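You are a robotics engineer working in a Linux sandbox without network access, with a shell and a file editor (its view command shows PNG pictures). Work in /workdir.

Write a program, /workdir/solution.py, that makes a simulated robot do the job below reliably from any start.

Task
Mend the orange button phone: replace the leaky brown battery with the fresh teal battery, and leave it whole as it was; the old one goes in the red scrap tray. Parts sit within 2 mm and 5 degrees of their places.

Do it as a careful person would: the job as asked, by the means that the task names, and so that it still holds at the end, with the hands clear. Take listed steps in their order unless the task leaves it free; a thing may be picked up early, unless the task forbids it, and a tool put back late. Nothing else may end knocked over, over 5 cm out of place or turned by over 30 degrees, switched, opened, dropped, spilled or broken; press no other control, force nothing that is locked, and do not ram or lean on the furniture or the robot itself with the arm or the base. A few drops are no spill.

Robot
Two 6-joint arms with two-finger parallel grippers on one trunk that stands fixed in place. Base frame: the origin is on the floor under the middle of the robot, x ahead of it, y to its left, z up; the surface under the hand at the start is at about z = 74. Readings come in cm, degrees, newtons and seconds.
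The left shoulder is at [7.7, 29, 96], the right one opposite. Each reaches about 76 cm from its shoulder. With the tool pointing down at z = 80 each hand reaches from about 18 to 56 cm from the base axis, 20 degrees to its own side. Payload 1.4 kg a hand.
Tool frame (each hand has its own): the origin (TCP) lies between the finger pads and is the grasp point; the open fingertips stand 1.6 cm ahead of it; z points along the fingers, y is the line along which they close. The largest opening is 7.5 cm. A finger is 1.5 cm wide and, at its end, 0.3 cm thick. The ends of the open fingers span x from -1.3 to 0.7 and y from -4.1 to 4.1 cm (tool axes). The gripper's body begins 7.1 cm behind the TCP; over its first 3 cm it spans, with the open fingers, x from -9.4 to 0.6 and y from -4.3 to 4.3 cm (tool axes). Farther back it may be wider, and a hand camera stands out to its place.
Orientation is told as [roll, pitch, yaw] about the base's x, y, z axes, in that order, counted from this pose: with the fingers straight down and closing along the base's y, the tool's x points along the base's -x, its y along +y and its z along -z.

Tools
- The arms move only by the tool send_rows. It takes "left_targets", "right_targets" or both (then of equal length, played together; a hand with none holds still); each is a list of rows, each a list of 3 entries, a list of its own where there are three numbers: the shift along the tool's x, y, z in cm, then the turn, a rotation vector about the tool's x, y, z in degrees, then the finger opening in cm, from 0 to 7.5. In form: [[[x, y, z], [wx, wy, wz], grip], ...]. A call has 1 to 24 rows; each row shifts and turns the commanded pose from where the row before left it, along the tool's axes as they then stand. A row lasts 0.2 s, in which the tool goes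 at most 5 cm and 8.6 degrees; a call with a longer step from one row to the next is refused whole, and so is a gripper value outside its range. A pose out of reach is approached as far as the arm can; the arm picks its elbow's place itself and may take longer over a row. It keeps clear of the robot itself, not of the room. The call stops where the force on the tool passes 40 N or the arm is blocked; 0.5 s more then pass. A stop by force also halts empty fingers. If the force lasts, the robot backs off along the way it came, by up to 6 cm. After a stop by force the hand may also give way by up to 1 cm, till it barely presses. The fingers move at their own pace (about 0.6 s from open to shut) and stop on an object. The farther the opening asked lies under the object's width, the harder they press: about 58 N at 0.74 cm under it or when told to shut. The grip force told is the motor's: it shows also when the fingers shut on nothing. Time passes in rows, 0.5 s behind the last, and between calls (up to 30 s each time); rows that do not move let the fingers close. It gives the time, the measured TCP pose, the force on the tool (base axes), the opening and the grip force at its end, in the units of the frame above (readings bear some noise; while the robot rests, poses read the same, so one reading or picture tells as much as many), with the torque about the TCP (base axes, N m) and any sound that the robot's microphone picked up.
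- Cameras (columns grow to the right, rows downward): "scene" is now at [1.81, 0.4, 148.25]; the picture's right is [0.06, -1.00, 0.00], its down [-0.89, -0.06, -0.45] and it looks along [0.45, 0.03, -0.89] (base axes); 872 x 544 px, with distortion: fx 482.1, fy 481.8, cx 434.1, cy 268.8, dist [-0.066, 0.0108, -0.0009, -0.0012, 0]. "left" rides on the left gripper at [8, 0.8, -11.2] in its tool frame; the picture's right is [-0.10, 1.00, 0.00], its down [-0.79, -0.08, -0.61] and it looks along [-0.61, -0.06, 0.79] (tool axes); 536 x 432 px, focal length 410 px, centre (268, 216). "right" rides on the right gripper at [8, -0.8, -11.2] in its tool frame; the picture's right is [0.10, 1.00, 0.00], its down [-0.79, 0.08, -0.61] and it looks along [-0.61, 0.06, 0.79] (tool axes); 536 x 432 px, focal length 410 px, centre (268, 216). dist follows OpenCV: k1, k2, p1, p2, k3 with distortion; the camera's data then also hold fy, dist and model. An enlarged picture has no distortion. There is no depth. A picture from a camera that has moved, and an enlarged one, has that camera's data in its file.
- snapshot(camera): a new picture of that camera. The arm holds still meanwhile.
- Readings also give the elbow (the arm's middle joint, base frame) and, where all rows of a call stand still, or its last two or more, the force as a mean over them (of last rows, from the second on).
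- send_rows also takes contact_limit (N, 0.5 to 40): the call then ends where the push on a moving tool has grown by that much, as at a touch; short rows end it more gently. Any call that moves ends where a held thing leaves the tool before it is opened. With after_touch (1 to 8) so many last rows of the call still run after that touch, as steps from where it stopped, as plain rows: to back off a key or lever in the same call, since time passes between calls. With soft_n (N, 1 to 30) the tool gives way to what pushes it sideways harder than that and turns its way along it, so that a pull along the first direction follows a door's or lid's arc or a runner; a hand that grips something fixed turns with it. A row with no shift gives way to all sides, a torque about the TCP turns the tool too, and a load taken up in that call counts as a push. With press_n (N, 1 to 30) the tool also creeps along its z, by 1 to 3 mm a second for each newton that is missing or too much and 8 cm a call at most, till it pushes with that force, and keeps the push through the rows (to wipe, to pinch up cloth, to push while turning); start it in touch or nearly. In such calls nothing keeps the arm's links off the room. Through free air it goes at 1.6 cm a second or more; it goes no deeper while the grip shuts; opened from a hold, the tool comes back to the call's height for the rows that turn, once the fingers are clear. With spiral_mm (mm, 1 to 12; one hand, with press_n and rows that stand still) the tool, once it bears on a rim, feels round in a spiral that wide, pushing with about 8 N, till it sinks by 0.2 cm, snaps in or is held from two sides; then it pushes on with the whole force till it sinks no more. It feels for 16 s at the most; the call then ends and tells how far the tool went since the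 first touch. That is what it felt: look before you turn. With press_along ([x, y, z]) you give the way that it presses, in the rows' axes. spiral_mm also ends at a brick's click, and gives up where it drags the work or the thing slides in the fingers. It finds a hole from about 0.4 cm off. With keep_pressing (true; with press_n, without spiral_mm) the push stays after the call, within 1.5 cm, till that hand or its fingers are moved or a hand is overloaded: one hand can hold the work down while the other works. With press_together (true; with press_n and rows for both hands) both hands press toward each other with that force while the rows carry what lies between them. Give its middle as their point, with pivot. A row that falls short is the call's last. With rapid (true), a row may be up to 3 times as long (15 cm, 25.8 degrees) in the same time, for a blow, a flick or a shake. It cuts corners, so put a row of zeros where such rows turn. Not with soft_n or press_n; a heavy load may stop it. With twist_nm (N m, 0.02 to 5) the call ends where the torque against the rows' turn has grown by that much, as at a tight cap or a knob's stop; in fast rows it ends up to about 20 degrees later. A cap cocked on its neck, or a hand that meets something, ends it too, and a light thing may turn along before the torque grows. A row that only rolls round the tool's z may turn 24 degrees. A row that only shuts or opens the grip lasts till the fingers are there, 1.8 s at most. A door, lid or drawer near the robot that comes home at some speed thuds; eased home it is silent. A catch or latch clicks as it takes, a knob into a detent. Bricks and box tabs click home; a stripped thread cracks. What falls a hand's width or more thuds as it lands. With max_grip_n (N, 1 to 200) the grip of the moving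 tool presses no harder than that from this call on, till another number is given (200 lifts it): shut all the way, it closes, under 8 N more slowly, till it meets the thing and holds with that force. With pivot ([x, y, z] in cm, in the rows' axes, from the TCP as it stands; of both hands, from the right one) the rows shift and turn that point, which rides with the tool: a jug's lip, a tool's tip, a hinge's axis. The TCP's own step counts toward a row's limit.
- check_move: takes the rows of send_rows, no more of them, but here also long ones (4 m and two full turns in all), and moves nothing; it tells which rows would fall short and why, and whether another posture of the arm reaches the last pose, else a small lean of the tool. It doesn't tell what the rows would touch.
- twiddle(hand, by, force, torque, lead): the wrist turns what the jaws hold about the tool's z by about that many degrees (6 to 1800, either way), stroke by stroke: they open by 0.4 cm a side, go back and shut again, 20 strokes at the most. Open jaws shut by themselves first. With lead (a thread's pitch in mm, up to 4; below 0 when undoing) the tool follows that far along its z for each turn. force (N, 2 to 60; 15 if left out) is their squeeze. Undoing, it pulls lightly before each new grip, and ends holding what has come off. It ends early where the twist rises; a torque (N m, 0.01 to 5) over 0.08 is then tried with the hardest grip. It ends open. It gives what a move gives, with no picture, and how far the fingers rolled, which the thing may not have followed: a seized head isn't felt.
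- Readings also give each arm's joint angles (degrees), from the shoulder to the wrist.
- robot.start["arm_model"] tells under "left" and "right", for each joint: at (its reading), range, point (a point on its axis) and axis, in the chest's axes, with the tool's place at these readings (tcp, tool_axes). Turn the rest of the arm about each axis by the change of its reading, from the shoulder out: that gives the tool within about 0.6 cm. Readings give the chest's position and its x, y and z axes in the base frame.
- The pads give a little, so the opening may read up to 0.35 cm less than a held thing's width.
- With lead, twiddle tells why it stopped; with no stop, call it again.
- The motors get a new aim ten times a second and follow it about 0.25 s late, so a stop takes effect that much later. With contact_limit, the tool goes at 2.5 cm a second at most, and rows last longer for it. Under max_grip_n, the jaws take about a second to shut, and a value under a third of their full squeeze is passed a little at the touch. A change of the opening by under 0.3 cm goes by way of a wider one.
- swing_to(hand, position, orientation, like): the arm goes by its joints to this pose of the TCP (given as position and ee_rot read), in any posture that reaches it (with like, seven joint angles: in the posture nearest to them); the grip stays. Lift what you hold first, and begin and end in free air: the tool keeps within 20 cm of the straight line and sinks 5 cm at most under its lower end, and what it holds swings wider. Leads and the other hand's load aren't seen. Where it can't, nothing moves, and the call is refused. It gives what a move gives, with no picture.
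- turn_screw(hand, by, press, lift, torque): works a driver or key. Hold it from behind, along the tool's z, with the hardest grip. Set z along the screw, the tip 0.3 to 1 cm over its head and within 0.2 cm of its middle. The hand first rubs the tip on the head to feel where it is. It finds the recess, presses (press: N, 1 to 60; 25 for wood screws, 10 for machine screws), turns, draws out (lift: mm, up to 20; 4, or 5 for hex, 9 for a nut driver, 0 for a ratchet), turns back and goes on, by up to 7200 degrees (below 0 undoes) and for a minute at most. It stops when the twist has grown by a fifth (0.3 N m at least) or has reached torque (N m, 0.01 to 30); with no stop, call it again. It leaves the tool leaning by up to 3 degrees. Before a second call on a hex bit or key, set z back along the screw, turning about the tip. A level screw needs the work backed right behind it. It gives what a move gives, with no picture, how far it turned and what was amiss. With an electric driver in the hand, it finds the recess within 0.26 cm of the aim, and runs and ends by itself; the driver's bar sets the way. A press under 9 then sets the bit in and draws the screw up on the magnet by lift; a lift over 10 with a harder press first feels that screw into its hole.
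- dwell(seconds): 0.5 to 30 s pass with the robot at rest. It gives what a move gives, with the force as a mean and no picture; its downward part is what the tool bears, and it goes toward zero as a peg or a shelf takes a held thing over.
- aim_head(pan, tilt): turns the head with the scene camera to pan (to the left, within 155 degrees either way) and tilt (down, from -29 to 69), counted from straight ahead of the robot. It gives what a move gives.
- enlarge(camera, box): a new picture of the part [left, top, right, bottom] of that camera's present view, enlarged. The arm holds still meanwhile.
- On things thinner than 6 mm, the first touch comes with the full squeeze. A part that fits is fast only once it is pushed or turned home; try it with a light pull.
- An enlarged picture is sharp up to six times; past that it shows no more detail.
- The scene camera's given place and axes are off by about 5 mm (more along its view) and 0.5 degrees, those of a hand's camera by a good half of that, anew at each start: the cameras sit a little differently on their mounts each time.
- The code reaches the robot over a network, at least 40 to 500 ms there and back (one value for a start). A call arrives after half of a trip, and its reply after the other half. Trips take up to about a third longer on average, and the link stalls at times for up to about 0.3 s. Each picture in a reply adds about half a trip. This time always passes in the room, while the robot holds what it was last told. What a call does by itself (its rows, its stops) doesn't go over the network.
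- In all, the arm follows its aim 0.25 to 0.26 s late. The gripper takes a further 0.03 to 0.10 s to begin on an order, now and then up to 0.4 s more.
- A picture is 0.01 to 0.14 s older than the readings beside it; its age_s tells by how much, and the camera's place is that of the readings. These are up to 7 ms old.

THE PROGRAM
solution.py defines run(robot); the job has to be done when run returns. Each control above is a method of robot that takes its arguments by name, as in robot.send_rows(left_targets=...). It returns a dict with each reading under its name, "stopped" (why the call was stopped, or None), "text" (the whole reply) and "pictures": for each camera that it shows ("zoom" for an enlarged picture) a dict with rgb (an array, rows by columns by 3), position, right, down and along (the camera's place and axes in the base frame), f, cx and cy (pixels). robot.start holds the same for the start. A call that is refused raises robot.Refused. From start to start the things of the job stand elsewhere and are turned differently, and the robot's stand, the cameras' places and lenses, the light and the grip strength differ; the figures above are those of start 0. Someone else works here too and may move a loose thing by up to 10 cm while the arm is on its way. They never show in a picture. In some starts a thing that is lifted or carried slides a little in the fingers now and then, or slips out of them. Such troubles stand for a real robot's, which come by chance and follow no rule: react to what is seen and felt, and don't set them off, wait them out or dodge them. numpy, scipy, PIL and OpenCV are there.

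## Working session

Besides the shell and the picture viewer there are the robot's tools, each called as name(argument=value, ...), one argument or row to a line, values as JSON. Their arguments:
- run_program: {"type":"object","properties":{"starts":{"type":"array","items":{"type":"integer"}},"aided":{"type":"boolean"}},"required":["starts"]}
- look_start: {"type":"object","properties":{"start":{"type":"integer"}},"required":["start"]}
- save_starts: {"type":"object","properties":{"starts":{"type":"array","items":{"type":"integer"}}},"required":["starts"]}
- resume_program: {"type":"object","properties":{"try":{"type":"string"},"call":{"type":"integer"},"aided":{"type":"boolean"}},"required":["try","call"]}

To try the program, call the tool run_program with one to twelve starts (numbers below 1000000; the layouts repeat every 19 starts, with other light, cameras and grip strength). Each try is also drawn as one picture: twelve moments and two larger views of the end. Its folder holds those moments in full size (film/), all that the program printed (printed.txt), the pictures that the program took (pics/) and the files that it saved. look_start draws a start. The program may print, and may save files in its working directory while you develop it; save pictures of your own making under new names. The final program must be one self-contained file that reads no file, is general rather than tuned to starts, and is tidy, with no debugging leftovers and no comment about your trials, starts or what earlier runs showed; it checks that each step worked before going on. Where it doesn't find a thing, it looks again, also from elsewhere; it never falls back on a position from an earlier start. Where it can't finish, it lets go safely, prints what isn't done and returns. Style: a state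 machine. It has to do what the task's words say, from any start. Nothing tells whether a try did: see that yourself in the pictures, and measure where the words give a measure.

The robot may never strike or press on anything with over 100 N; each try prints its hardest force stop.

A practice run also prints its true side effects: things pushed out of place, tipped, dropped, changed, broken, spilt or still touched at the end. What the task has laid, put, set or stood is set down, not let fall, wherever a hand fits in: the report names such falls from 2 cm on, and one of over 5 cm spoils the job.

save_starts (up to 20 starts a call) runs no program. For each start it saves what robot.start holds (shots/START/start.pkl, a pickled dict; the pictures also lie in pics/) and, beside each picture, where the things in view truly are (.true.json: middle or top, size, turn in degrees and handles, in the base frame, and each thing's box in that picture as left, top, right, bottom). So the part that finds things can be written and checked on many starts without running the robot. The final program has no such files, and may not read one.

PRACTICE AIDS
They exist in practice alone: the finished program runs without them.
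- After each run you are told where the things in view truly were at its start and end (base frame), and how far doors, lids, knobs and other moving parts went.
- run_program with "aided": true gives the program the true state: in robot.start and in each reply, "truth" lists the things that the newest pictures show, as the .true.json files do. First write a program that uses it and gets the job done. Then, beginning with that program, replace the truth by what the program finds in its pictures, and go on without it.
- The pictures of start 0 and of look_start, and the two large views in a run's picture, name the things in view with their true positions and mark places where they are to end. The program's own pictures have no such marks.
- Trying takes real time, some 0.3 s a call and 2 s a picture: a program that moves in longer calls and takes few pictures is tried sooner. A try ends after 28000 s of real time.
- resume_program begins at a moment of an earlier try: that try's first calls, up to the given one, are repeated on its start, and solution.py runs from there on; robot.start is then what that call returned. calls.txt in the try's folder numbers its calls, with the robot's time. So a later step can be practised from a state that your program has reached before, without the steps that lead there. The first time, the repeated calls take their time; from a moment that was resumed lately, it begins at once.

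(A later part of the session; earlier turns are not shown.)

```bash
cd /workdir && cat src/b_robot.py
```

```text
# ---------------------------------------------------------------- the robot

DOWN = frame(np.diag([-1.0, 1.0, -1.0]))
HOVER = 5.0
# An upward force beyond the joints' friction.
TOUCH = 6.0

# Tool axes. Balls are x, y, z, radius; a finger's y counts outward from its pad.
FINGER_BALLS = np.array([[0, 0.2, 1.1, 0.55], [-0.4, 0.3, 0, 0.9], [-0.5, 0.7, -1.8, 1.1], [-2.2, 0.5, -1.6, 0.9],
                         [-0.7, 1.1, -3.8, 1.3], [-3.8, 0.9, -3.4, 1.1], [-0.8, 1.2, -6, 1.5], [-3.4, 1.2, -6, 1.5],
                         [-5.8, 1.2, -5.6, 1.5], [-7.6, 1.2, -6.8, 1.5]])
BODY_BALLS = np.array([[x, y, -8.6, 2.0] for x in (-1, -4.4, -7.8) for y in (-2.9, 0, 2.9)]
                      + [[-4.4, 0, z, 3.5] for z in (-11, -14, -17)]
                      + [[2, 0, -11, 1.3], [5, 0, -12.5, 1.5], [8.7, 0, -12, 2.2]])
KNUCKLE = [[0.55, 0.85, -1.1], [0.55, 0, -1.1], [-3.1, 0, -1.1]]
FINGER_HULLS = np.array([[[0.55, 0, 1.7], [0.55, 0.35, 1.7], [-0.6, -0.05, 1.7], *KNUCKLE],
                         [*KNUCKLE, [0.6, 2.5, -5.2], [0.6, 2.5, -7], [-8, 0, -6.5]]])
BODY_HULL = np.array(list(product((-9.4, 0.5), (-6, 6), (-6.15, -8))))
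# The plate that the arms stand on: its front edge, and its lower and upper face.
STAND_FRONT, STAND_LOW, STAND_HIGH = 15.2, 79.0, 85.3
# How far each joint's command must lead before the joint overcomes its friction, in degrees.
SLACK = np.array([0.11, 0.29, 0.12, 0.1, 0.14, 0.13])


def astride(depth, pitch=0.0):
    """The tool's pose in a part's frame, with the fingertips this deep beside it and the wrist pitched back."""
    return shift(z=-depth) @ turn(y=-pitch) @ DOWN @ shift(-0.1 - min(pitch / 30, 0.45), 0, -1.6)


def has_moved(before, after):
    error = offset(after, before)
    return norm(error[:2]) > 3 or abs(error[5]) > 20


def still(thing, before, after):
    """The newer pose, provided that the thing lies about where it did."""
    if has_moved(before, after):
        raise Trouble(f"the {thing.name} has moved")
    return after


def gap(balls, others):
    return (norm(balls[:, None, :3] - others[None, :, :3], axis=2) - balls[:, None, 3] - others[None, :, 3]).min()


# ease is 1 for a well bent elbow. A nearly straight one is unsteady, and a folded one stiff.
Posture = namedtuple("Posture", "balls ease")


class Arm:
    """The arm's kinematics and bulk."""

    def __init__(self, model, chest):
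        self.moving = [i for i, axis in enumerate(model["axis"]) if np.any(axis)]
        self.start, self.limits = (np.array(model[key])[self.moving] for key in ("at", "range"))
        axes, points = (np.array(model[key])[self.moving] for key in ("axis", "point"))
        self.axes = axes @ chest[:3, :3].T / norm(axes, axis=1, keepdims=True)
        self.points = place(chest, points)
        self.tool = chest @ frame(Rotation.from_matrix(np.transpose(model["tool_axes"])).as_matrix(), model["tcp"])
        self.neighbour = None  # the other arm's balls when it is parked
        self.leaflet = FAR_AWAY

    def forward(self, joints):
        """The tool's pose, the joints' places, and the tool's shift and turn for a degree of each joint."""
        link, points, axes = np.eye(4), [], []
        turns = Rotation.from_rotvec(self.axes * (joints - self.start)[:, None], degrees=True).as_matrix()
        for rotation, point, axis in zip(turns, self.points, self.axes):
            link = link @ frame(rotation, point - rotation @ point)
            points.append(place(link, point))
            axes.append(link[:3, :3] @ axis)
        pose = link @ self.tool
        return pose, np.array(points), np.c_[np.radians(np.cross(axes, pose[:3, 3] - points)), axes].T

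    def solve(self, goal):
        """Joint angles for this pose, clear of their limits and of a stretched elbow, or None."""
        joints, (low, high) = self.start, self.limits.T
        for _ in range(25):
            pose, _, slopes = self.forward(joints)
            error = offset(goal, pose)
            if abs(error).max() < 0.01:
                return joints if min(*(joints - low), *(high - joints)) > 6 and joints[2] > 32 else None
            step = np.linalg.solve(slopes.T @ slopes + 1e-4 * np.eye(6), slopes.T @ error)
            joints = np.clip(joints + step * min(1, 25 / abs(step).max()), low, high)
        return None

    def balls(self, joints, opening):
        """Balls that enclose the hand and the forearm."""
        pose, points, _ = self.forward(joints)
        finger = FINGER_BALLS + [0, opening / 2, 0, 0]
        hand = np.vstack([finger, finger * [1, -1, 1, 1], BODY_BALLS])
        hand[:, :3] = place(pose, hand[:, :3])
        elbow, wrist, base = points[2], points[3], place(pose, [-4.4, 0, -16.6])
        motor = base + 6 * (points[4] - base) / norm(points[4] - base)
        forearm = [[*(wrist + share * (elbow - wrist)), 4.2] for share in np.linspace(0.2, 1, 5)]
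        return np.vstack([hand, [*motor, 3.9], [*(motor + wrist) / 2, 4], [*wrist, 4.8], forearm])

    def before_leaflet(self, balls):
        return (distance_from(self.leaflet, balls[:, :3]) - balls[:, 3]).min()

    def posture(self, goal, opening):
        """The arm at this pose, or None where that is out of reach or too near the robot's stand or the leaflet."""
        joints = self.solve(goal)
        if joints is None:
            return None
        balls = self.balls(joints, opening)
        x, _, z, radius = balls.T
        to_stand = np.hypot(np.maximum(x - STAND_FRONT, 0), z - z.clip(STAND_LOW, STAND_HIGH)) - radius
        if to_stand.min() < 0.7 or self.before_leaflet(balls) < 2:
            return None
        return Posture(balls, np.interp(joints[2], (30, 65, 130, 170), (0, 1, 1, 0.3)))

    def ease(self, goal):
        """How well the arm works at this pose and above it, clear of the parked one: from 0 (not at all) to 1."""
        if abs(heading(goal @ DOWN)) > 100:
            return 0
        least = 1
        for height in (0, HOVER):
            posture = self.posture(shift(z=height) @ goal, 5)
            if posture is None or gap(posture.balls, self.neighbour) < 2:
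                return 0
            least = min(least, posture.ease)
        return least


class Link:
    """Calls the robot. Keeps its newest readings and what was last heard of the cover's catch."""

    def __init__(self, robot):
        self.robot, self.readings, self.catch = robot, robot.start, None

    def act(self, control, **arguments):
        try:
            self.readings = getattr(self.robot, control)(**arguments)
        except self.robot.Refused as refusal:
            raise Trouble(f"the robot refused a move: {refusal}") from refusal
        heard = " ".join(text for text in self.readings["text"].splitlines() if text.startswith("heard"))
        self.catch = [self.catch, *re.findall("snap|pop", heard)][-1]
        return self.readings

    def picture(self, camera, box=None):
        if box is None:
            return self.robot.snapshot(camera=camera)["pictures"][camera]
        return self.robot.enlarge(camera=camera, box=[float(edge) for edge in box])["pictures"]["zoom"]


class Hand:
    """One arm with its gripper and camera. part is what it holds, and hold that part's pose in the tool's frame."""

    def __init__(self, link, name):
        self.link, self.name, self.side = link, name, 1 if name == "left" else -1
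        start = link.readings
        self.arm = Arm(start["arm_model"][name], frame(np.transpose(start["chest axes"]), start["chest position"]))
        self.rest = shift(24, 34 * self.side, TABLE + 23) @ turn(z=20 * self.side) @ DOWN
        self.asked_opening, self.part, self.hold, self.mount, self.other = 7.5, None, np.eye(4), None, None
        self.slack, self.way_out = np.zeros(6), None

    def pair_with(self, other):
        self.other, self.arm.neighbour = other, other.arm.posture(other.rest, 7.5).balls

    @property
    def pose(self):
        readings = self.link.readings
        axes = Rotation.from_euler("xyz", readings[f"{self.name}_ee_rot"], degrees=True).as_matrix()
        return frame(axes, readings[f"{self.name}_position"]) @ DOWN

    @property
    def opening(self):
        return self.link.readings[f"{self.name}_width"]

    @property
    def upthrust(self):
        return self.link.readings[f"{self.name}_ft_force"][2]

    @property
    def grip_depth(self):
        """How far the fingertips reach below the top of the held part."""
        return -place(inv(self.hold), [[0.55, 0, 1.6], [-0.3, 0, 1.6]])[:, 2].min()

    @property
    def joints(self):
        return np.array(self.link.readings[f"{self.name}_joint angles"])[self.arm.moving]

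    @property
    def balls(self):
        return self.arm.balls(self.joints, self.opening)

    # Moving

    def send(self, steps, **options):
        """Play steps of (shift, turn)."""
        rows = [[list(map(float, step[:3])), list(map(float, step[3:])), self.asked_opening] for step in steps]
        reply = self.link.act("send_rows", **{f"{self.name}_targets": rows}, **options)
        if self.part and self.opening < self.part.size[1] - 0.8:
            lost, self.part = self.part, None
            raise Trouble(f"the {lost.name} left the fingers")
        if reply["stopped"]:
            raise Trouble(f"the {self.name} arm was stopped: {reply['stopped']}")

    def move(self, goal, pace=2.5, rests=0):
        """One straight move from the read pose to the goal, plus the slack of the joints that turn back."""
        slopes = self.arm.forward(self.joints)[2]
        turns = np.linalg.lstsq(slopes, offset(goal, self.pose), rcond=None)[0]
        before, self.slack = self.slack, np.where(abs(turns) > 0.03, np.sign(turns) * SLACK, self.slack)
        way = to_six(inv(self.pose) @ displaced(goal, slopes @ (self.slack - before)))
        count = int(max(norm(way[:3]) / pace, norm(way[3:]) / 7)) + 1
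        steps = [np.r_[turn(*way[3:] * i / count)[:3, :3].T @ way[:3], way[3:]] / count for i in range(count)]
        steps += [np.zeros(6)] * rests
        for first in range(0, len(steps), 24):
            self.send(steps[first:first + 24])

    def relax(self):
        """Take back the slack, which the joints would slowly creep through."""
        lead, self.slack = self.arm.forward(self.joints)[2] @ self.slack, np.zeros(6)
        self.send([to_six(inv(self.pose) @ displaced(self.pose, -lead))])

    def nudge(self, goal):
        """A slow, fine move. Small errors are corrected only in part, which keeps the arm from hunting."""
        error = offset(goal, self.pose)
        self.move(displaced(self.pose, error * np.where(abs(error) < 0.25, 0.7, 1)), 0.7, rests=2)

    def go(self, goal, pace=2.5, within=1.0):
        """Move till the soft arm has arrived. Where it hunts, correct less and ask for less."""
        for share, allowed in ((1, within), (1, within), (0.6, within), (0.6, 2 * within), (1, 2 * within)):
            self.move(displaced(self.pose, share * offset(goal, self.pose)), pace)
            error = offset(self.pose, goal)
            if norm(error[:3]) < allowed and norm(error[3:]) < 4:
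                return
        raise Trouble(f"the {self.name} arm did not get to its goal")

    def rise(self, height, pace=1.0):
        self.go(shift(z=height) @ self.pose, pace, within=0.7)

    def jaws(self, opening, rows=2, **options):
        self.asked_opening = float(opening)
        self.send(np.zeros((rows, 6)), **options)

    def press(self, force, down, rows=12, slide=(0, 0, 0), **options):
        """Push along a direction of the base frame, and slide so far meanwhile."""
        down, slide = np.array([down / norm(down), slide]) @ self.pose[:3, :3]
        self.send([np.r_[slide / rows, 0, 0, 0]] * rows, press_n=force, press_along=down.tolist(), **options)

    def lift_off(self):
        """Take back any push, which the soft arm has stored in its command, and rise just clear."""
        start = self.pose[2, 3]
        for _ in range(10):
            self.move(shift(z=1) @ self.pose, 0.4)
            if self.pose[2, 3] > start + 0.8:
                return
        raise Trouble(f"the {self.name} hand does not come free")

    def park(self):
        if self.way_out is not None:
            way_out, self.way_out = self.way_out, None
            self.lift_off()
            self.go(way_out, 1.0)
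        if norm(self.pose[:3, 3] - self.rest[:3, 3]) > 3:
            if self.pose[2, 3] < TABLE + 7:
                self.rise(TABLE + 8.5 - self.pose[2, 3])
            self.go(self.rest, 3.5, within=2)

    # Seeing

    def calibrate(self):
        """Find where the camera sits on the gripper from its own open fingers, which need a bright ground."""
        for x, y, opening in ((0, 0, 7.5), (9, 5, 5.0), (9, -12, 7.5), (16, -4, 5.0)):
            self.asked_opening = opening
            self.go(shift(x, y * self.side) @ self.rest, 3.5, within=2)
            self.jaws(opening)
            view = View(self.link.picture(self.name))
            view.pose = inv(self.pose) @ view.pose
            edges = finger_edges(self.opening)
            fingers = fit(view, lambda eye: edges, np.eye(4), (50, *WIDE), (1, 1, 1, 0.3, 0.3, 0.3))
            if fingers.quality > GOOD:
                self.mount = inv(fingers.pose) @ view.pose
                return
        raise Trouble(f"the {self.name} camera does not show its fingers clearly")

    def look(self):
        """A view with the robot and the held part masked. It also notes how the part now sits in the fingers."""
        pose = self.pose
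        view = View(self.link.picture(self.name), pose @ self.mount)
        view.hide(place(pose, BODY_HULL))
        for hull, side in product(FINGER_HULLS, (1, -1)):
            view.hide(place(pose, (hull + [0, self.opening / 2, 0]) * [1, side, 1]))
        view.hide_balls(self.other.balls)
        if self.part:
            held = follow(view, self.part, pose @ self.hold, HELD)
            if held.quality < FAIR:
                slips = (pose @ turn(y=angle) @ self.hold @ shift(x)
                         for angle, x in product((0, 12, -12, 25, -25, 45, -45), (0, 0.6, -0.6)))
                slipped = best_of(fit(view, model, slip, WIDE, SLIPPED) for slip in slips for model in self.part.models)
                held = slipped if slipped.quality > held.quality + 0.08 else held
            if held.quality < POOR:
                raise Trouble(f"the {self.part.name} is not seen properly in the fingers")
            self.hold = inv(pose) @ held.pose
            view.hide(corners_of(self.part, pose @ self.hold))
        return view

    def seek(self, thing, guess, view=None):
        """Find a thing around where it was last seen."""
        view = view or self.look()
        near = improve(view, thing, follow(view, thing, guess, UNSURE))
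        found = best_of(chain([near], search(view, thing, guess[:3, 3], 14)))
        if found.quality < GOOD:
            raise Trouble(f"the {self.name} hand does not see the {thing.name}")
        return found.pose

    def track(self, thing, last, view=None):
        """The thing's pose now. While the other hand grips the phone it may hide it, but also keeps it in place."""
        view = view or self.look()
        found = follow(view, thing, last, TRACKED)
        if found.quality > FAIR:
            return found.pose
        return last if self.other.part else self.seek(thing, last, view)

    # Moving by sight

    def hover(self, thing, guess, spot_on_it):
        """Go over a thing and give its pose as this hand sees it."""
        self.go(shift(z=HOVER) @ guess @ spot_on_it, within=1.5)
        return self.seek(thing, guess)

    def align(self, thing, pose, spot_on_it, tolerance):
        """Bring the tool to a pose in the thing's frame, within a tolerance along each of that frame's axes."""
        for _ in range(10):
            self.nudge(pose @ spot_on_it)
            if self.upthrust > TOUCH:
                self.lift_off()
                raise Blocked(f"something is in the fingers' way at the {thing.name}")
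            pose = still(thing, pose, self.track(thing, pose))
            error = offset(inv(pose) @ self.pose, spot_on_it)
            if np.all(abs(error[:3]) < tolerance) and norm(error[3:]) < 2:
                return pose
        if np.all(abs(error[:3]) < 2 * np.array(tolerance)):
            return pose
        raise Trouble(f"the {self.name} hand does not settle at the {thing.name}")

    def straddle(self, part, thing, pose, grip):
        """Bring the open fingers down on both sides of a part. The pose and the grip are those of the thing seen."""
        self.asked_opening = part.size[1] + (1.0 if part is COVER else 0.7)
        pose = self.align(thing, pose, shift(z=1.1) @ grip, (0.35, 0.17, 0.3))
        pose = self.align(thing, pose, grip, (0.3, 0.25, 0.1))
        self.relax()
        return pose

    def draw(self, part, pose, grip, way):
        """Draw a part along under the shut fingertips."""
        self.jaws(0, 3, max_grip_n=20)
        pose = self.align(part, pose, shift(z=0.8) @ grip, (0.3, 0.3, 0.3))
        self.press(3, -pose[:3, 2], 7)
        self.press(3, -pose[:3, 2], 16, slide=pose[:3, :3] @ way)
        self.lift_off()

    def clasp(self, part, pose, force):
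        """Close on the part, which centres it between the fingers."""
        self.jaws(0, 6, max_grip_n=force)
        if abs(self.opening - part.size[1]) > 0.4:
            raise Trouble(f"the fingers closed to {self.opening:.1f} cm, not on the {part.name}")
        seen = inv(self.pose) @ pose
        self.part, self.hold = part, shift(y=-seen[1, 3]) @ seen
        self.look()

    def release(self):
        """Open wider than the phone, so that the fingers cannot take hold of it."""
        self.part = None
        self.jaws(OPEN.size[1] + 1, 4)

    def carry(self, goal, height):
        """Take the held part to above the goal, with its underside at this height."""
        for over, pace in ((self.pose @ self.hold, 0.6), (goal, 1.5)):
            lift = height - corners_of(self.part, over)[:, 2].min()
            self.go(shift(z=lift) @ over @ inv(self.hold), pace, within=0.5)
            self.look()

    def seat(self, phone, home, rim, play, landed):
        """Lower the held part by sight into the phone, from the height rim on within this play of its home.

        It is done at the height landed. Where the part comes down on an edge, it is lifted and lined up anew, once.
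        """
        stalled, last_height, lifted = 0, np.inf, False
        for _ in range(30):
            phone = still(OPEN, phone, self.track(OPEN, phone))
            error = offset(inv(phone) @ self.pose @ self.hold, home)
            height, tilt = error[2], abs(error[3:]).max()
            inside = np.all(abs(error[:2]) < 2 * np.array(play)) and tilt < 4
            on_line = np.all(abs(error[:2]) < np.add(play, 0.3 * max(height - rim - 0.2, 0))) and tilt < 1.5
            sinking = on_line or inside and height < rim - 0.2
            stalled = stalled + 1 if sinking and last_height - 0.05 < height < rim + 0.2 else 0
            stuck, last_height = stalled > 2 or self.upthrust > TOUCH, height
            if inside and height < (landed + 0.15 if stalled > 1 or stuck else landed) or self.link.catch == "snap":
                return phone
            if stuck and lifted:
                break
            if stuck:
                self.lift_off()
                lifted = True
            else:
                target = min(height - 0.35, rim + 0.3) if sinking else rim + 0.3
                self.nudge(phone @ shift(z=target) @ home @ inv(self.hold))
        self.lift_off()
        raise Trouble(f"the {self.part.name} does not go into its place")

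    def lower(self):
        """Lower the held part till it rests: it then pushes back, or the soft arm no longer follows its command."""
        stalled = 0
        with suppress(Trouble):
            for _ in range(20):
                before = self.pose[2, 3]
                self.move(shift(z=-0.5) @ self.pose, 0.4)
                stalled = stalled + 1 if before - self.pose[2, 3] < 0.17 else 0
                if stalled == 3 or self.upthrust > TOUCH:
                    break
            self.move(shift(z=0.3 * max(stalled, 0.6)) @ self.pose, 0.4)

    def set_down(self):
        self.lower()
        pose = self.pose @ self.hold
        self.release()
        self.rise(HOVER)
        return pose


class Head:
    """The scene camera."""

    def __init__(self, link, hands):
        self.link, self.hands = link, hands

    def aim(self, pan, tilt):
        self.link.act("aim_head", pan=pan, tilt=tilt)

    def look(self, box=None):
        view = View(self.link.picture("scene", box))
        for hand in self.hands:
            view.hide_balls(hand.balls)
        return view

    def find(self, thing, view, hints=()):
        """The thing's pose or None. Hints and colour suggest places; the edges in a close view must agree."""
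        suggested = (each for each in spot(view, thing, (BENCH_MIDDLE, 0, TABLE + thing.top), *BENCH_HALF)
                     if each.pose[0, 3] > NEAREST and distance_from(self.hands[0].arm.leaflet, each.pose[:3, 3]) > 0)
        if not thing.models:
            return next((each.pose for each in suggested if each.quality > 0.55), None)
        size = np.array(view.hidden.shape[::-1])
        for rough in [*hints, *(each.pose for each in islice(suggested, 8))]:
            corner = np.clip(view.project(rough[:3, 3]) - size / 10, 0, size * 4 / 5)
            close = self.look([*corner, *(corner + size / 5)])
            pose, quality = best_of(chain([recognise(close, thing, rough)], search(close, thing, rough[:3, 3], 8, 1)))
            plausible = quality > FAIR and lean(pose) < 45 and abs(pose[2, 3] - rough[2, 3]) < 3.5
            if plausible and has_colour(close, thing, pose):
                eye, sight = close.pose[:3, 3], pose[:3, 3] - close.pose[:3, 3]
                axes = pose if thing in PARTS and lean(pose) > 10 else turn(z=heading(pose))
                return frame(axes[:3, :3], eye + sight * (rough[2, 3] - eye[2]) / sight[2])
        return None
```

```bash
cd /workdir && cat src/a_vision.py
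```

```text
"""Mend the orange phone: cover off, old battery into the scrap tray, fresh battery in, cover on.

Units are cm, degrees and N; poses are 4 x 4 matrices. A thing's frame lies in the middle of its top face, with x
toward the phone's head and z up. The head camera finds things roughly. Each hand then measures them with its own
camera and moves relative to what it sees, so the errors of the arm's readings cancel.
"""
import re
from collections import Counter, namedtuple
from contextlib import suppress
from enum import Enum
from functools import partial
from itertools import chain, islice, product
from operator import attrgetter, itemgetter

import cv2
import numpy as np
from numpy.linalg import inv, norm
from scipy.ndimage import gaussian_filter1d
from scipy.spatial.transform import Rotation

TABLE = 74.0
# The stretch of table that is searched, and how near to the robot a hand can still get at a thing.
BENCH_MIDDLE, BENCH_HALF, NEAREST = 44, (26, 46), 22.5
LEAFLET_WIDTH, LEAFLET_LEAN = 42, 30


class Trouble(Exception):
    """A step did not work out."""


class Blocked(Trouble):
    """The fingers have come down on something."""


# ---------------------------------------------------------------- poses

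def frame(axes=np.eye(3), origin=(0, 0, 0)):
    pose = np.eye(4)
    pose[:3, :3], pose[:3, 3] = axes, origin
    return pose


def shift(x=0.0, y=0.0, z=0.0):
    return frame(origin=(x, y, z))


def turn(x=0.0, y=0.0, z=0.0):
    return frame(Rotation.from_rotvec([x, y, z], degrees=True).as_matrix())


def to_six(pose):
    """The pose as a shift and a rotation vector."""
    return np.r_[pose[:3, 3], Rotation.from_matrix(pose[:3, :3]).as_rotvec(degrees=True)]


def from_six(six):
    return shift(*six[:3]) @ turn(*six[3:])


def place(pose, points):
    return np.asarray(points) @ pose[:3, :3].T + pose[:3, 3]


def heading(pose):
    return np.degrees(np.arctan2(pose[1, 0], pose[0, 0]))


def lean(pose):
    return np.degrees(np.arccos(min(pose[2, 2], 1)))


def offset(pose, goal):
    """How far a pose is shifted and turned from its goal, in the axes that both are given in."""
    return np.r_[pose[:3, 3] - goal[:3, 3], to_six(pose @ inv(goal))[3:]]


def displaced(pose, by):
    """The pose with this offset added."""
    return frame(turn(*by[3:])[:3, :3] @ pose[:3, :3], pose[:3, 3] + by[:3])


def apart(one, other):
    """The level distance between two poses."""
    return norm(one[:2, 3] - other[:2, 3])


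FAR_AWAY = shift(200)


# ---------------------------------------------------------------- pictures

class View:
    """A picture with its camera's pose and a mask of what the robot itself hides."""

    def __init__(self, picture, pose=None):
        axes = np.array([picture["right"], picture["down"], picture["along"]]).T
        self.pose = frame(Rotation.from_matrix(axes).as_matrix(), picture["position"]) if pose is None else pose
        self.rgb = picture["rgb"].astype(np.float32)
        self.focal = picture["f"]
        self.centre = np.array([picture["cx"], picture["cy"]]) - 0.5
        self.radial = picture["dist"][:2] if "dist" in picture else (0, 0)
        self.hidden = np.zeros(self.rgb.shape[:2], np.uint8)

    def project(self, points):
        local = place(inv(self.pose), points)
        ray = local[..., :2] / np.maximum(local[..., 2:], 0.5)
        r2 = np.minimum((ray ** 2).sum(-1, keepdims=True), 2)
        return self.centre + self.focal * ray * (1 + self.radial[0] * r2 + self.radial[1] * r2 ** 2)

    def sample(self, pixels):
        return cv2.remap(self.rgb, pixels.astype(np.float32), None, cv2.INTER_LINEAR, borderMode=cv2.BORDER_REPLICATE)

    def shows(self, pixels):
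        height, width = self.hidden.shape
        column, row = np.moveaxis(np.round(pixels).astype(int), -1, 0)
        inside = (column >= 4) & (row >= 4) & (column < width - 4) & (row < height - 4)
        return inside & (self.hidden[row.clip(0, height - 1), column.clip(0, width - 1)] == 0)

    def hide(self, points):
        """Mask the convex hull of these points."""
        hull = cv2.convexHull(np.round(self.project(points)).astype(np.int32))
        cv2.fillConvexPoly(self.hidden, hull, 1)
        cv2.polylines(self.hidden, [hull], True, 1, 5)

    def hide_balls(self, balls):
        """Mask balls given as rows of x, y, z and radius."""
        depths = place(inv(self.pose), balls[:, :3])[:, 2]
        for pixel, depth, radius in zip(self.project(balls[:, :3]), depths, balls[:, 3]):
            if depth > radius:
                cv2.circle(self.hidden, np.round(pixel).astype(int).tolist(), int(self.focal * radius / depth), 1, -1)

    def from_above(self, plane, half_x, half_y, cell):
        """A grid on this plane: its points, the colour masks there and where it is in sight."""
        x, y = np.meshgrid(np.arange(-half_x, half_x, cell), np.arange(-half_y, half_y, cell), indexing="ij")
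        points = place(plane, np.stack([x, y, 0 * x], -1))
        pixels = self.project(points)
        return points, colours(self.sample(pixels), self.rgb[::8, ::8]), self.shows(pixels)

    def share(self, colour, plane, half_x, half_y):
        """The share of this colour in the visible part of a rectangle."""
        _, masks, seen = self.from_above(plane, half_x, half_y, 0.1)
        return masks[colour][seen].sum() / max(seen.sum(), 30)


def tints(rgb):
    """Red over green, green over blue, and brightness."""
    level = np.log(rgb + 12)
    return level[..., 0] - level[..., 1], level[..., 1] - level[..., 2], rgb.max(-1)


def table_like(warm, yellow, bright):
    return (abs(warm - 0.11) < 0.2) & (abs(yellow - 0.2) < 0.2) & (bright > 60)


def colours(rgb, whole):
    """Colour masks. Brown and white are much like the table, so they are judged against it in the whole picture.

    Where glare has burnt out a channel, the tint is stronger than it shows.
    """
    warm, yellow, bright = shown = tints(rgb)
    around = np.stack(tints(whole), -1).reshape(-1, 3)
    table = around[table_like(*around.T) & (around[:, 1] > 0.09) & (around[:, 2] > 90)]
    usual = np.median(np.vstack([table, [[0.1, 0.2, 170]] * 20]), 0)
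    warmer, yellower, brighter = (tint - level for tint, level in zip(shown, usual))
    burnt = rgb > 249
    glowing, bluish = warm + 0.22 * burnt[..., 0], yellow - 0.07 * burnt[..., 2]
    return {
        "orange": (glowing > 0.3 + 0.25 * yellow) & (yellow > 0.3),
        "red": (glowing > 0.5) & (yellow < 0.28),
        "teal": (warm < -0.22) & (bluish > -0.1),
        "dark": (abs(warm) < 0.3) & (abs(yellow) < 0.2) & (bright < 90),
        "table": table_like(*shown) | burnt.all(-1),
        "brown": (abs(warmer - 0.17) < 0.13) & (abs(yellower - 0.17) < 0.22) & (brighter < -12),
        "white": (abs(warmer + 0.05) < 0.15) & (abs(yellower + 0.22) < 0.14) & (brighter > -60) | burnt.all(-1),
    }


# ---------------------------------------------------------------- edge models

# What sets the left side of an edge off from its right side. DULL is brown or grey on blue; LINE is a thin dark line.
WARM, DULL, ORANGE, GREEN, DARK, BRIGHT, LINE = range(7)


def contrast(rgb, kind):
    red, green, blue = np.moveaxis(np.log(rgb + 12), -1, 0)
    if kind in (WARM, DULL):
        return (1 if kind == WARM else 2) * (red - blue)
    if kind == ORANGE:
        return 1.4 * (green - blue) + 0.7 * (red - green)
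    if kind == GREEN:
        return 2 * (green - blue) + 0.7 * (green - red)
    return (2 if kind == BRIGHT else -2) * np.log(rgb.sum(-1) + 36)


def line(start, end, kind, step=0.15, trim=0.1):
    """Edge samples, one a row: point, direction, kind."""
    start, length = np.array(start, float), norm(np.subtract(end, start))
    along = (end - start) / length
    spots = np.linspace(trim, length - trim, max(2, int(length / step)))[:, None]
    return np.c_[start + spots * along, np.tile([*along, kind], (len(spots), 1))]


def arc(x, y, z, radius, first, last, kind, step=0.12):
    count = int(np.radians(last - first) * radius / step)
    angle = np.radians(first + (last - first) * (np.arange(count) + 0.5) / count)
    cos, sin, one = np.cos(angle), np.sin(angle), np.ones(count)
    return np.c_[x + radius * cos, y + radius * sin, z * one, -sin, cos, 0 * one, kind * one]


def label(x0, x1, y0, y1, z, kind):
    corners = [(x0, y0, z), (x1, y0, z), (x1, y1, z), (x0, y1, z)]
    return np.vstack([line(corners[i - 1], corners[i], kind, 0.1, 0.06) for i in range(4)])


def outline(x0, x1, half, r0, r1, kind, z=0.0):
    """A rectangle whose corners at x0 and x1 are rounded by r0 and r1."""
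    edges = [line((x0 + r0, -half, z), (x1 - r1, -half, z), kind), line((x1, r1 - half, z), (x1, half - r1, z), kind),
             line((x1 - r1, half, z), (x0 + r0, half, z), kind), line((x0, half - r0, z), (x0, r0 - half, z), kind)]
    corners = ((x1 - r1, r1 - half, r1, -90), (x1 - r1, half - r1, r1, 0),
               (x0 + r0, half - r0, r0, 90), (x0 + r0, r0 - half, r0, 180))
    return np.vstack(edges + [arc(x, y, z, r, first, first + 90, kind, 0.08) for x, y, r, first in corners if r])


def facing(edges, eye):
    """How squarely the wall under each edge faces the eye."""
    sight = eye - edges[:, :3]
    return (edges[:, 4] * sight[:, 0] - edges[:, 3] * sight[:, 1]) / norm(sight, axis=1)


def silhouette(edges, eye, depth):
    """The outline of a slab with this top: walls that face the eye show their lower edge."""
    edges = edges.copy()
    edges[facing(edges, eye) > 0, 2] -= depth
    return edges


LENS = arc(4.32, 0, 0, 0.65, 0, 360, DARK)
SEAM = line((2.0, -2.3, 0), (2.0, 2.3, 0), LINE)
PLUS_MARK = label(1.4, 1.8, -1.5, -0.3, -0.17, WARM)
RIBS = np.vstack([line((x, -1, 0), (x, 1, 0), DARK) for x in (-2.98, -2.67, -2.36)])


def closed_phone_edges(eye):
    return np.vstack([silhouette(outline(-5.6, 5.6, 2.4, 0.7, 0.7, ORANGE), eye, 0.77), SEAM, LENS])


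def open_phone_edges(chassis, eye):
    head = outline(2.03, 5.6, 2.4, 0, 0.7, ORANGE)
    head = head[(head[:, 4] > -0.999) | (facing(head, eye) < 0)]
    upper, lower = (outline(-5.58, 5.6, 2.3, 0.7, 0.7, chassis, z) for z in (-0.72, -1.42))
    body = np.vstack([upper[facing(upper, eye) < -0.03], lower[facing(lower, eye) > 0.2]])
    return np.vstack([silhouette(head, eye, 0.77), LENS, PLUS_MARK, body[body[:, 0] < 1]])


def cover_edges(eye):
    return silhouette(outline(-3.8, 3.8, 2.4, 0.7, 0, ORANGE), eye, 0.77)


def battery_edges(wrapper, barcode, eye):
    """Walls that face the eye are left out: their lower edge is lost in shadow or in the bay."""
    edges = outline(-2.65, 2.27, 1.7, 0, 0, wrapper)
    edges = edges[np.where(edges[:, 4] > 0.999, edges[:, 1] > -0.2, facing(edges, eye) < 0.03)]
    return np.vstack([edges, label(2.28, 2.65, -1.51, -0.3, 0, WARM), label(-2.185, -1.444, -1.377, 0.33, 0, barcode)])


def finger_edges(opening):
    corners = np.array([[0.5, 0, 1.5], [0.5, 0.281, 1.61], [0.53, 0.748, -1.18], [0.57, 2.337, -5.1],
                        [-0.77, -0.024, 1.4], [-3.865, 0.128, -2.1]]) + [0, opening / 2, 0]
    stretches = ((1, 0, 0.05, 0.08), (2, 1, 0.13, 0.25), (3, 2, 0.2, 0.3), (4, 5, 0.3, 0.3))
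    mirrored = corners * [1, -1, 1]
    return np.vstack([line(corners[a], corners[b], DARK, step, trim) for a, b, step, trim in stretches]
                     + [line(mirrored[b], mirrored[a], DARK, step, trim) for a, b, step, trim in stretches])


# top: usual height over the table; patches: stretches of the top face as (colour, from x, to x);
# models: what its edges look like from a given eye, one for each kind of ground.
Thing = namedtuple("Thing", "name size top patches models")
CLOSED = Thing("closed phone", (11.2, 4.8, 1.5), 2.1, (("orange", -5.6, 5.6),), (closed_phone_edges,))
OPEN = Thing("open phone", (11.2, 4.8, 1.5), 2.1, (("orange", 2.0, 5.6), ("dark", -5.6, -4.2)),
             (partial(open_phone_edges, DULL), partial(open_phone_edges, DARK)))
COVER = Thing("cover", (7.6, 4.8, 0.77), 1.0, (("orange", -3.8, 3.8),), (cover_edges,))
OLD = Thing("old battery", (5.3, 3.4, 0.55), 1.3, (("brown", -2.6, 2.6),),
            (partial(battery_edges, GREEN, BRIGHT), partial(battery_edges, DULL, BRIGHT)))
FRESH = Thing("fresh battery", (5.3, 3.4, 0.55), 1.3, (("teal", -2.6, 2.6),), (partial(battery_edges, GREEN, WARM),))
TRAY = Thing("scrap tray", (15.0, 12.0, 3.0), 1.5, (("red", -7.5, 7.5),), ())
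PARTS = (OLD, FRESH, COVER)

# Where the parts belong, in the phone's frame.
BAY = shift(-1.44, 0, -0.23)
BACK = shift(-1.8, 0, 0)


def corners_of(thing, pose):
    length, width, height = thing.size
    return place(pose, list(product((-length / 2, length / 2), (-width / 2, width / 2), (0, -height))))


# ---------------------------------------------------------------- finding things

Sighting = namedtuple("Sighting", "pose quality")
# How many pixels an edge is sought across, round by round.
NEAR, MID, WIDE = (6, 3, 2), (14, 10, 6, 3, 2), (30, 20, 12, 6, 3, 2)
# How far a guessed pose may be off, along and about its own axes.
UNSURE, TRACKED = (2, 2, 1, 4, 4, 6), (0.5, 0.5, 0.2, 0.8, 0.8, 2)
HELD, SLIPPED = (0.2, 0.1, 0.15, 0.7, 1.5, 0.7), (1, 0.1, 0.5, 1.5, 10, 1.5)
# The quality of a fit: the share of its visible edge samples that match.
POOR, FAIR, GOOD, SURE = 0.6, 0.7, 0.8, 0.93
NUDGES = [from_six(1e-3 * axis) for axis in np.eye(6)]


def trace(view, edges, pose, reach):
    """Seek each edge sample across its edge, within reach pixels.

    Gives the pixels found, the normals, which samples are in sight and which of them have met an edge.
    """
    pixels = view.project(place(pose, edges[:, :3]))
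    along = view.project(place(pose, edges[:, :3] + 0.01 * edges[:, 3:6])) - pixels
    along /= norm(along, axis=1, keepdims=True) + 1e-12
    normals = np.c_[-along[:, 1], along[:, 0]]
    offsets = np.arange(-reach - 3, reach + 3.01, 0.5)
    grid = pixels[:, None] + offsets[None, :, None] * normals[:, None]
    profile = sum(view.sample(grid + side * along[:, None]) for side in (-1.5, 0, 1.5)) / 3
    value = np.zeros(profile.shape[:2])
    for kind in np.unique(edges[:, 6]):
        value[edges[:, 6] == kind] = contrast(profile[edges[:, 6] == kind], kind)
    is_line = edges[:, 6] == LINE
    ridge, step = value[:, 6:-6] - np.maximum(value[:, 1:-11], value[:, 11:-1]), value[:, 3:-9] - value[:, 9:-3]
    response = gaussian_filter1d(np.where(is_line[:, None], ridge, step), 1, axis=1) * view.shows(grid[:, 6:-6])
    best = np.argmax(response * (1 - 0.4 * (offsets[6:-6] / reach) ** 2), 1)
    index = np.arange(len(edges))

    window = profile[index[:, None], best[:, None] + np.arange(13)]
    ramp = np.einsum("nkc,nc->nk", window, window[:, :2].mean(1) - window[:, -2:].mean(1))
    slope = np.clip(ramp[:, :-1] - ramp[:, 1:], 0, None) ** 2 + 1e-9
    light = window.sum(2)
    dip = np.clip(np.minimum(light[:, :2].mean(1), light[:, -2:].mean(1))[:, None] - light, 0, None) ** 2 + 1e-9
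    fine = np.where(is_line, dip @ (np.arange(13) - 6) / dip.sum(1), slope @ (np.arange(12) - 5.5) / slope.sum(1))
    seen = view.shows(pixels)
    found = pixels + (offsets[6 + best] + 0.5 * fine)[:, None] * normals
    return found, normals, seen, seen & (response[index, best] > 0.15)


def fit(view, model, guess, reaches, doubt):
    """Fit an edge model to the view by robust least squares. An unsure guess needs more of its edges in sight."""
    pose = guess
    for reach in reaches:
        stiffness = (reach / np.array(doubt, float)) ** 2
        edges = model(place(inv(pose), view.pose[:3, 3]))
        found, normals, seen, met = trace(view, edges, pose, reach)

        def misses(trial):
            return ((view.project(place(trial, edges[:, :3])) - found) * normals).sum(1)

        for round_ in range(4):
            miss = misses(pose)
            slopes = np.stack([(misses(pose @ nudge) - miss) / 1e-3 for nudge in NUDGES], 1)
            weights = met / (1 + (miss / max(0.5, 0.5 * reach * 0.6 ** round_)) ** 2)
            normal = slopes.T @ (weights[:, None] * slopes) + np.diag(stiffness)
            pull = slopes.T @ (weights * miss) + stiffness * to_six(inv(guess) @ pose)
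            pose = pose @ from_six(-np.linalg.solve(normal, pull))
    return Sighting(pose, (met & (abs(misses(pose)) < 1)).sum() / max(seen.sum(), 60 if doubt is UNSURE else 40))


def best_of(sightings):
    """The best sighting; a convincing one ends the search."""
    best = Sighting(None, 0.0)
    for sighting in sightings:
        best = max(best, sighting, key=attrgetter("quality"))
        if best.quality > SURE:
            break
    return best


def follow(view, thing, last, doubt):
    """Fit the thing near its last pose, seeking farther only if needed."""
    return best_of(fit(view, model, last, reaches, doubt) for reaches in (MID, NEAR, WIDE) for model in thing.models)


def improve(view, thing, sighting):
    """A partial fit may cling to a wrong edge: try it with either end swung aside, shifted, or leaning on something."""
    end = 0.35 * thing.size[0]
    swings = [shift(x) @ turn(z=angle) @ shift(-x) for x in (end, -end) for angle in (5, -5)]
    shifts = [shift(0.6), shift(-0.6), shift(y=0.6), shift(y=-0.6)]
    leans = [turn(x, y) for x, y in product((0, 12, -12, 26, -26), (0, 12, -12))]
    rounds = [(swings + shifts, MID, 0), (leans, WIDE, 0.04), (leans[:9], MID, 0.04)]
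    for changes, reaches, gain in rounds if thing in PARTS else rounds[:1]:
        if 0.15 < sighting.quality < SURE:
            other = best_of(fit(view, model, sighting.pose @ change, reaches, UNSURE)
                            for change in changes for model in thing.models)
            sighting = other if other.quality > sighting.quality + gain else sighting
    return sighting


def spot(view, thing, centre, half_x, half_y, least=0.45, cell=0.25):
    """Match the thing's colour patches in a top view. Yields level poses, the likeliest first."""
    points, masks, seen = view.from_above(shift(*centre), half_x, half_y, cell)
    votes = {colour: np.where(seen, 2.0 * masks[colour] - 1, 0).astype(np.float32) for colour, _, _ in thing.patches}
    radius = int((norm(thing.size[:2]) / 2 + 1.5) / cell)
    x, y = np.mgrid[-radius:radius + 1, -radius:radius + 1] * cell
    angles = np.arange(-90, 90 if len(thing.patches) == 1 else 270, 5)
    scores = np.zeros((len(angles), *seen.shape), np.float32)
    for score, angle in zip(scores, np.radians(angles)):
        along, across = x * np.cos(angle) + y * np.sin(angle), y * np.cos(angle) - x * np.sin(angle)
        for colour, x0, x1 in thing.patches:
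            outside = np.maximum(np.maximum(x0 - along, along - x1), abs(across) - thing.size[1] / 2)
            inner, ring = outside < 0, (outside > 0.1) & (outside < 1.1)
            kernel = (inner / inner.sum() - ring / ring.sum()) / (2 * len(thing.patches))
            score += cv2.filter2D(votes[colour], -1, kernel.astype(np.float32), borderType=cv2.BORDER_CONSTANT)
    while scores.max() >= least:
        k, i, j = np.unravel_index(scores.argmax(), scores.shape)
        yield Sighting(shift(*points[i, j]) @ turn(z=angles[k]), float(scores[k, i, j]))
        scores[:, norm(points - points[i, j], axis=2) < thing.size[1]] = 0


def find_leaflet(view, cell=0.2):
    """A frame in the middle of the leaflet's foot. The sheet leans back from there, and x points away behind it.

    The foot is the nearest long straight line behind which the picture turns white.
    """
    points, masks, seen = view.from_above(shift(BENCH_MIDDLE + 10, 0, TABLE), *BENCH_HALF, cell)
    white = masks["white"] & seen
    onsets = points[1:-1][seen[:-2] & ~white[:-2] & white[1:-1] & white[2:]]
    distances, lines = np.arange(0, 100, cell), []
    for across in (turn(z=angle) for angle in np.arange(-30, 30, 0.5)):
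        lengths = np.convolve(np.histogram(onsets @ across[:3, 0], distances)[0], [cell] * 3, "same")
        lines += [(min(length, LEAFLET_WIDTH) - 0.5 * distance, across @ shift(distance, 0, TABLE))
                  for length, distance in zip(lengths, distances[1:]) if length > 0.6 * LEAFLET_WIDTH]
    if not lines:
        return FAR_AWAY
    _, foot = max(lines, key=itemgetter(0))
    x, y, _ = place(inv(foot), onsets).T
    return foot @ shift(y=np.median(y[abs(x) < 3 * cell])) @ turn(y=LEAFLET_LEAN)


def distance_from(leaflet, points):
    """How far points are from the leaflet and the space behind it."""
    x, y, _ = np.moveaxis(place(inv(leaflet), points), -1, 0)
    return np.hypot(np.maximum(-x, 0), np.maximum(abs(y) - LEAFLET_WIDTH / 2 - 2, 0))


def free_places(view, near, leaflet, cell=0.5):
    """Points of bare table for a part, well clear of the leaflet. Near and roomy ones come first."""
    points, masks, seen = view.from_above(shift(BENCH_MIDDLE, 0, TABLE), *BENCH_HALF, cell)
    bare = cv2.medianBlur(np.uint8(masks["table"] & seen), 3)
    room = cv2.distanceTransform(np.pad(bare, 1), cv2.DIST_L2, 5)[1:-1, 1:-1] * cell
    free = (room > 5.2) & (distance_from(leaflet, points) > 11)
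    points, room = points[::2, ::2][free[::2, ::2]], room[::2, ::2][free[::2, ::2]]
    return points[np.argsort(norm(points[:, :2] - near[:2, 3], axis=1) + 5 * np.maximum(7 - room, 0))]


def likeness(view, thing, sighting):
    """The cover's outline is much the same both ways round, so the ribs at its lower end count as well."""
    return sighting.quality + (0.2 * trace(view, RIBS, sighting.pose, 6)[3].mean() if thing is COVER else 0)


def recognise(view, thing, rough):
    """Fit the thing's edges around a rough pose, either way round."""
    tries = list(product((0, -0.4, 0.4, -0.8, 0.8), (MID, WIDE), thing.models))
    ways = [best_of(fit(view, model, rough @ turn(z=way) @ shift(x), reaches, UNSURE) for x, reaches, model in tries)
            for way in (0, 180)]
    return max((improve(view, thing, way) for way in ways), key=partial(likeness, view, thing))


def has_colour(view, thing, pose):
    """Whether enough of the thing is in sight there, in its own colour."""
    colour, first, last = thing.patches[0]
    _, masks, seen = view.from_above(pose @ shift((first + last) / 2), (last - first) / 2, thing.size[1] / 2, 0.1)
    return (masks[colour] & seen).mean() > 0.25


def search(view, thing, centre, radius, most=4):
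    """Yields sightings of the thing around this point."""
    for rough in islice(spot(view, thing, centre, radius, radius, least=0.25), most):
        found = recognise(view, thing, rough.pose) if thing.models else rough
        if found.quality and has_colour(view, thing, found.pose):
            yield found


def holds_old_battery(view, tray, cell=0.2):
    """Whether there is a brown patch inside the tray's red outline."""
    _, masks, seen = view.from_above(tray, 11, 11, cell)
    red = cv2.medianBlur(np.uint8(masks["red"] & seen), 3)
    outlines, _ = cv2.findContours(red, cv2.RETR_EXTERNAL, cv2.CHAIN_APPROX_SIMPLE)
    if not outlines:
        return False
    inside = cv2.fillConvexPoly(np.zeros_like(red), cv2.convexHull(max(outlines, key=cv2.contourArea)), 1)
    return (cv2.erode(inside, np.ones((7, 7))) & masks["brown"] & seen).sum() * cell ** 2 > 3
```

```bash
cd /workdir && cat dev/dbg.py dev/sab.py dev/mk.sh dev/ctx.sh; ls runs/051_start182; grep -n "not seen properly" runs/051_start182/log.txt
```

```text
# ======== development logging ========
import sys as _sys, pickle as _pickle, time as _time
np.set_printoptions(precision=2, suppress=True, linewidth=200)
_F = open('log.txt', 'w'); _print0 = print
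def print(*a, **k):
    _print0(*a, **k, file=_F); _F.flush()
    if not str(a[0]).startswith('   ') and not str(a[0]).isupper(): _print0(*a, **k)
_LOG = []; _N = [0]; _TRUTH = {}
def _who(d=2):
    f = _sys._getframe(d); names = []
    while f and len(names) < 3:
        if not f.f_code.co_name.startswith(('<', '_')): names.append(f.f_code.co_name)
        f = f.f_back
    return '<'.join(names)
def _tr(r):
    for t in r.get('truth', []) or []:
        if 'centre' in t and any(k in t['name'] for k in ('phone', 'battery', 'tray', 'pad')) and 'leaflet' not in t['name']:
            v = (t['centre'], t['yaw'] + 90, t['tilt'], t['foot_top_z'])
            if _TRUTH.get(t['name']) != v: print('        TRUE', t['name'], *v)
            _TRUTH[t['name']] = v
_act0 = Link.act
def _act(self, control, **a):
    r = _act0(self, control, **a)
    h = 'left' if 'left_targets' in a else 'right' if 'right_targets' in a else None
    if h:
        extra = [l for l in r['text'].split('\n') if not l.startswith(('left_', 'right_', 'chest', 'head', 'clock', 'left joints', 'right joints')) and l.strip()]
        rows = np.array([[*x[0], *x[1]] for x in a[h + '_targets']])
        print('      %s t%.0f %s n%d by' % (h[0].upper(), r['clock'], _who(3), len(rows)), rows.sum(0), '->', r[h + '_position'], r[h + '_ee_rot'], 'F', r[h + '_ft_force'], 'w', r[h + '_width'], (r['stopped'] or '')[:60], [e[:100] for e in extra if 'stopped in row' not in e] or '')
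    _tr(r); return r
Link.act = _act
def _picture(self, camera, box=None):
    r = self.robot.snapshot(camera=camera) if box is None else self.robot.enlarge(camera=camera, box=[float(e) for e in box])
    _N[0] += 1; _tr(r); p = r['pictures'][camera if box is None else 'zoom']; _LAST[:] = [p]
    return p
_LAST = []
Link.picture = _picture
_vinit = View.__init__
def _vi(self, picture, pose=None):
    _vinit(self, picture, pose); self.n = _N[0]; self.meta = {k: v for k, v in picture.items() if k != 'rgb'}
View.__init__ = _vi
def _note(kind, view, thing, guess, s, doubt=None):
    _LOG.append(dict(kind=kind, n=view.n, meta=view.meta, cam=view.pose, hidden=np.packbits(view.hidden), thing=thing.name, guess=guess, pose=s.pose, q=s.quality, doubt=doubt, truth=dict(_TRUTH)))
    print('    #%d %s %s q%.2f' % (view.n, kind, thing.name, s.quality), to_six(s.pose) if s.pose is not None else None, _who(3))
_follow0, _rec0, _off0, _spot0 = follow, recognise, offset, spot
_holds0 = holds_old_battery
def holds_old_battery(view, tray):
    s = _holds0(view, tray); print('    #%d holds_old' % view.n, s); return s
def follow(view, thing, last, doubt):
    s = _follow0(view, thing, last, doubt); _note('follow', view, thing, last, s, doubt); return s
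def recognise(view, thing, rough):
    s = _rec0(view, thing, rough); _note('recognise', view, thing, rough, s); return s
def spot(view, thing, *a, **k):
    s = list(islice(_spot0(view, thing, *a, **k), 30)); print('    #%d spot %s' % (view.n, thing.name), [(round(x.quality, 2), to_six(x.pose)[[0, 1, 5]]) for x in s[:4]]); return iter(s)
def offset(a, b):
    e = _off0(a, b)
    if _sys._getframe(1).f_code.co_name not in ('solve', 'move', 'nudge', 'go'): print('   ERR', e, _who())
    return e
_share0 = View.share
def _share(self, colour, *a):
    s = _share0(self, colour, *a); print('    #%d share %s %.2f' % (self.n, colour, s)); return s
View.share = _share
_hc0 = has_colour
def has_colour(view, thing, pose):
    s = _hc0(view, thing, pose)
    if not s: print('    #%d no colour %s' % (view.n, thing.name))
    return s
_fl0 = find_leaflet
def find_leaflet(view):
    s = _fl0(view); print('    #%d leaflet' % view.n, to_six(s)); return s
_run0 = run
def run(robot):
    _tr(robot.start)
    try: _run0(robot)
    finally: _pickle.dump(_LOG, open('log.pkl', 'wb')); print('pictures', _N[0])

# ======== practice: let parts fall on purpose ========
_carry0 = Hand.carry; _FELL = Counter(); _J = []; _RNG = []
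_init0 = Repair.__init__
def _init(self, robot):
    _init0(self, robot); _J[:] = [self]; _RNG[:] = [np.random.default_rng(int(abs(sum(robot.start['left_position']) * 1e2 + robot.start['pictures']['scene']['f'] * 1e3)) + SEED)]
Repair.__init__ = _init
def _fall(hand):
    print('  FALL', hand.part.name); hand.link.robot.send_rows(**{hand.name + '_targets': [[[0, 0, 0], [0, 0, 0], hand.part.size[1] + 0.6]] * 3})
    hand.asked_opening = 2.1; hand.send(np.zeros((2, 6)))
def _carry(self, goal, height):
    rng, J = _RNG[0], _J[0]; key = (self.part.name, _sys._getframe(2).f_code.co_name)
    _FELL[key] += 1
    if _FELL[key] > 1 or rng.random() > SHARE: return _carry0(self, goal, height)
    start = self.pose @ self.hold; length = apart(start, goal)
    d = rng.uniform(0, 6.5) if rng.random() < .8 else rng.uniform(0, length)
    u = np.clip(1 - d / length if key[1] == 'carry_to_phone' else d / length, 0, 1)
    if key[1] == 'scrap_old' and rng.random() < .4:
        out = [v for v in np.linspace(0, 1, 50) if not within(displaced(start, offset(goal, start) * v), TRAY, J.tray, rng.uniform(1.5, 3.5))]; u = out[-1] if out else u
    _carry0(self, displaced(start, offset(goal, start) * u), height); _fall(self)
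Hand.carry = _carry
SEED, SHARE = 0, 0.7
#!/bin/bash
cd /workdir; cat src/a_vision.py src/b_robot.py src/c_task.py "$@" > solution.py; python3 -m py_compile solution.py && wc -l solution.py
#!/bin/bash
# run pattern before after [nth]
grep -v has_moved /workdir/runs/$1/log.txt | sed -E 's/by \[[^]]*\] //; s/  +/ /g' | cut -c1-170 > /tmp/l
n=$(grep -n -E "$2" /tmp/l | sed -n "${5:-1}p" | cut -d: -f1); sed -n "$((n-$3)),$((n+$4))p" /tmp/l
calls.txt
film
film.png
log.pkl
log.txt
pics
printed.txt
solution.py
627:  trouble: the cover is not seen properly in the fingers
773:  trouble: the cover is not seen properly in the fingers
```

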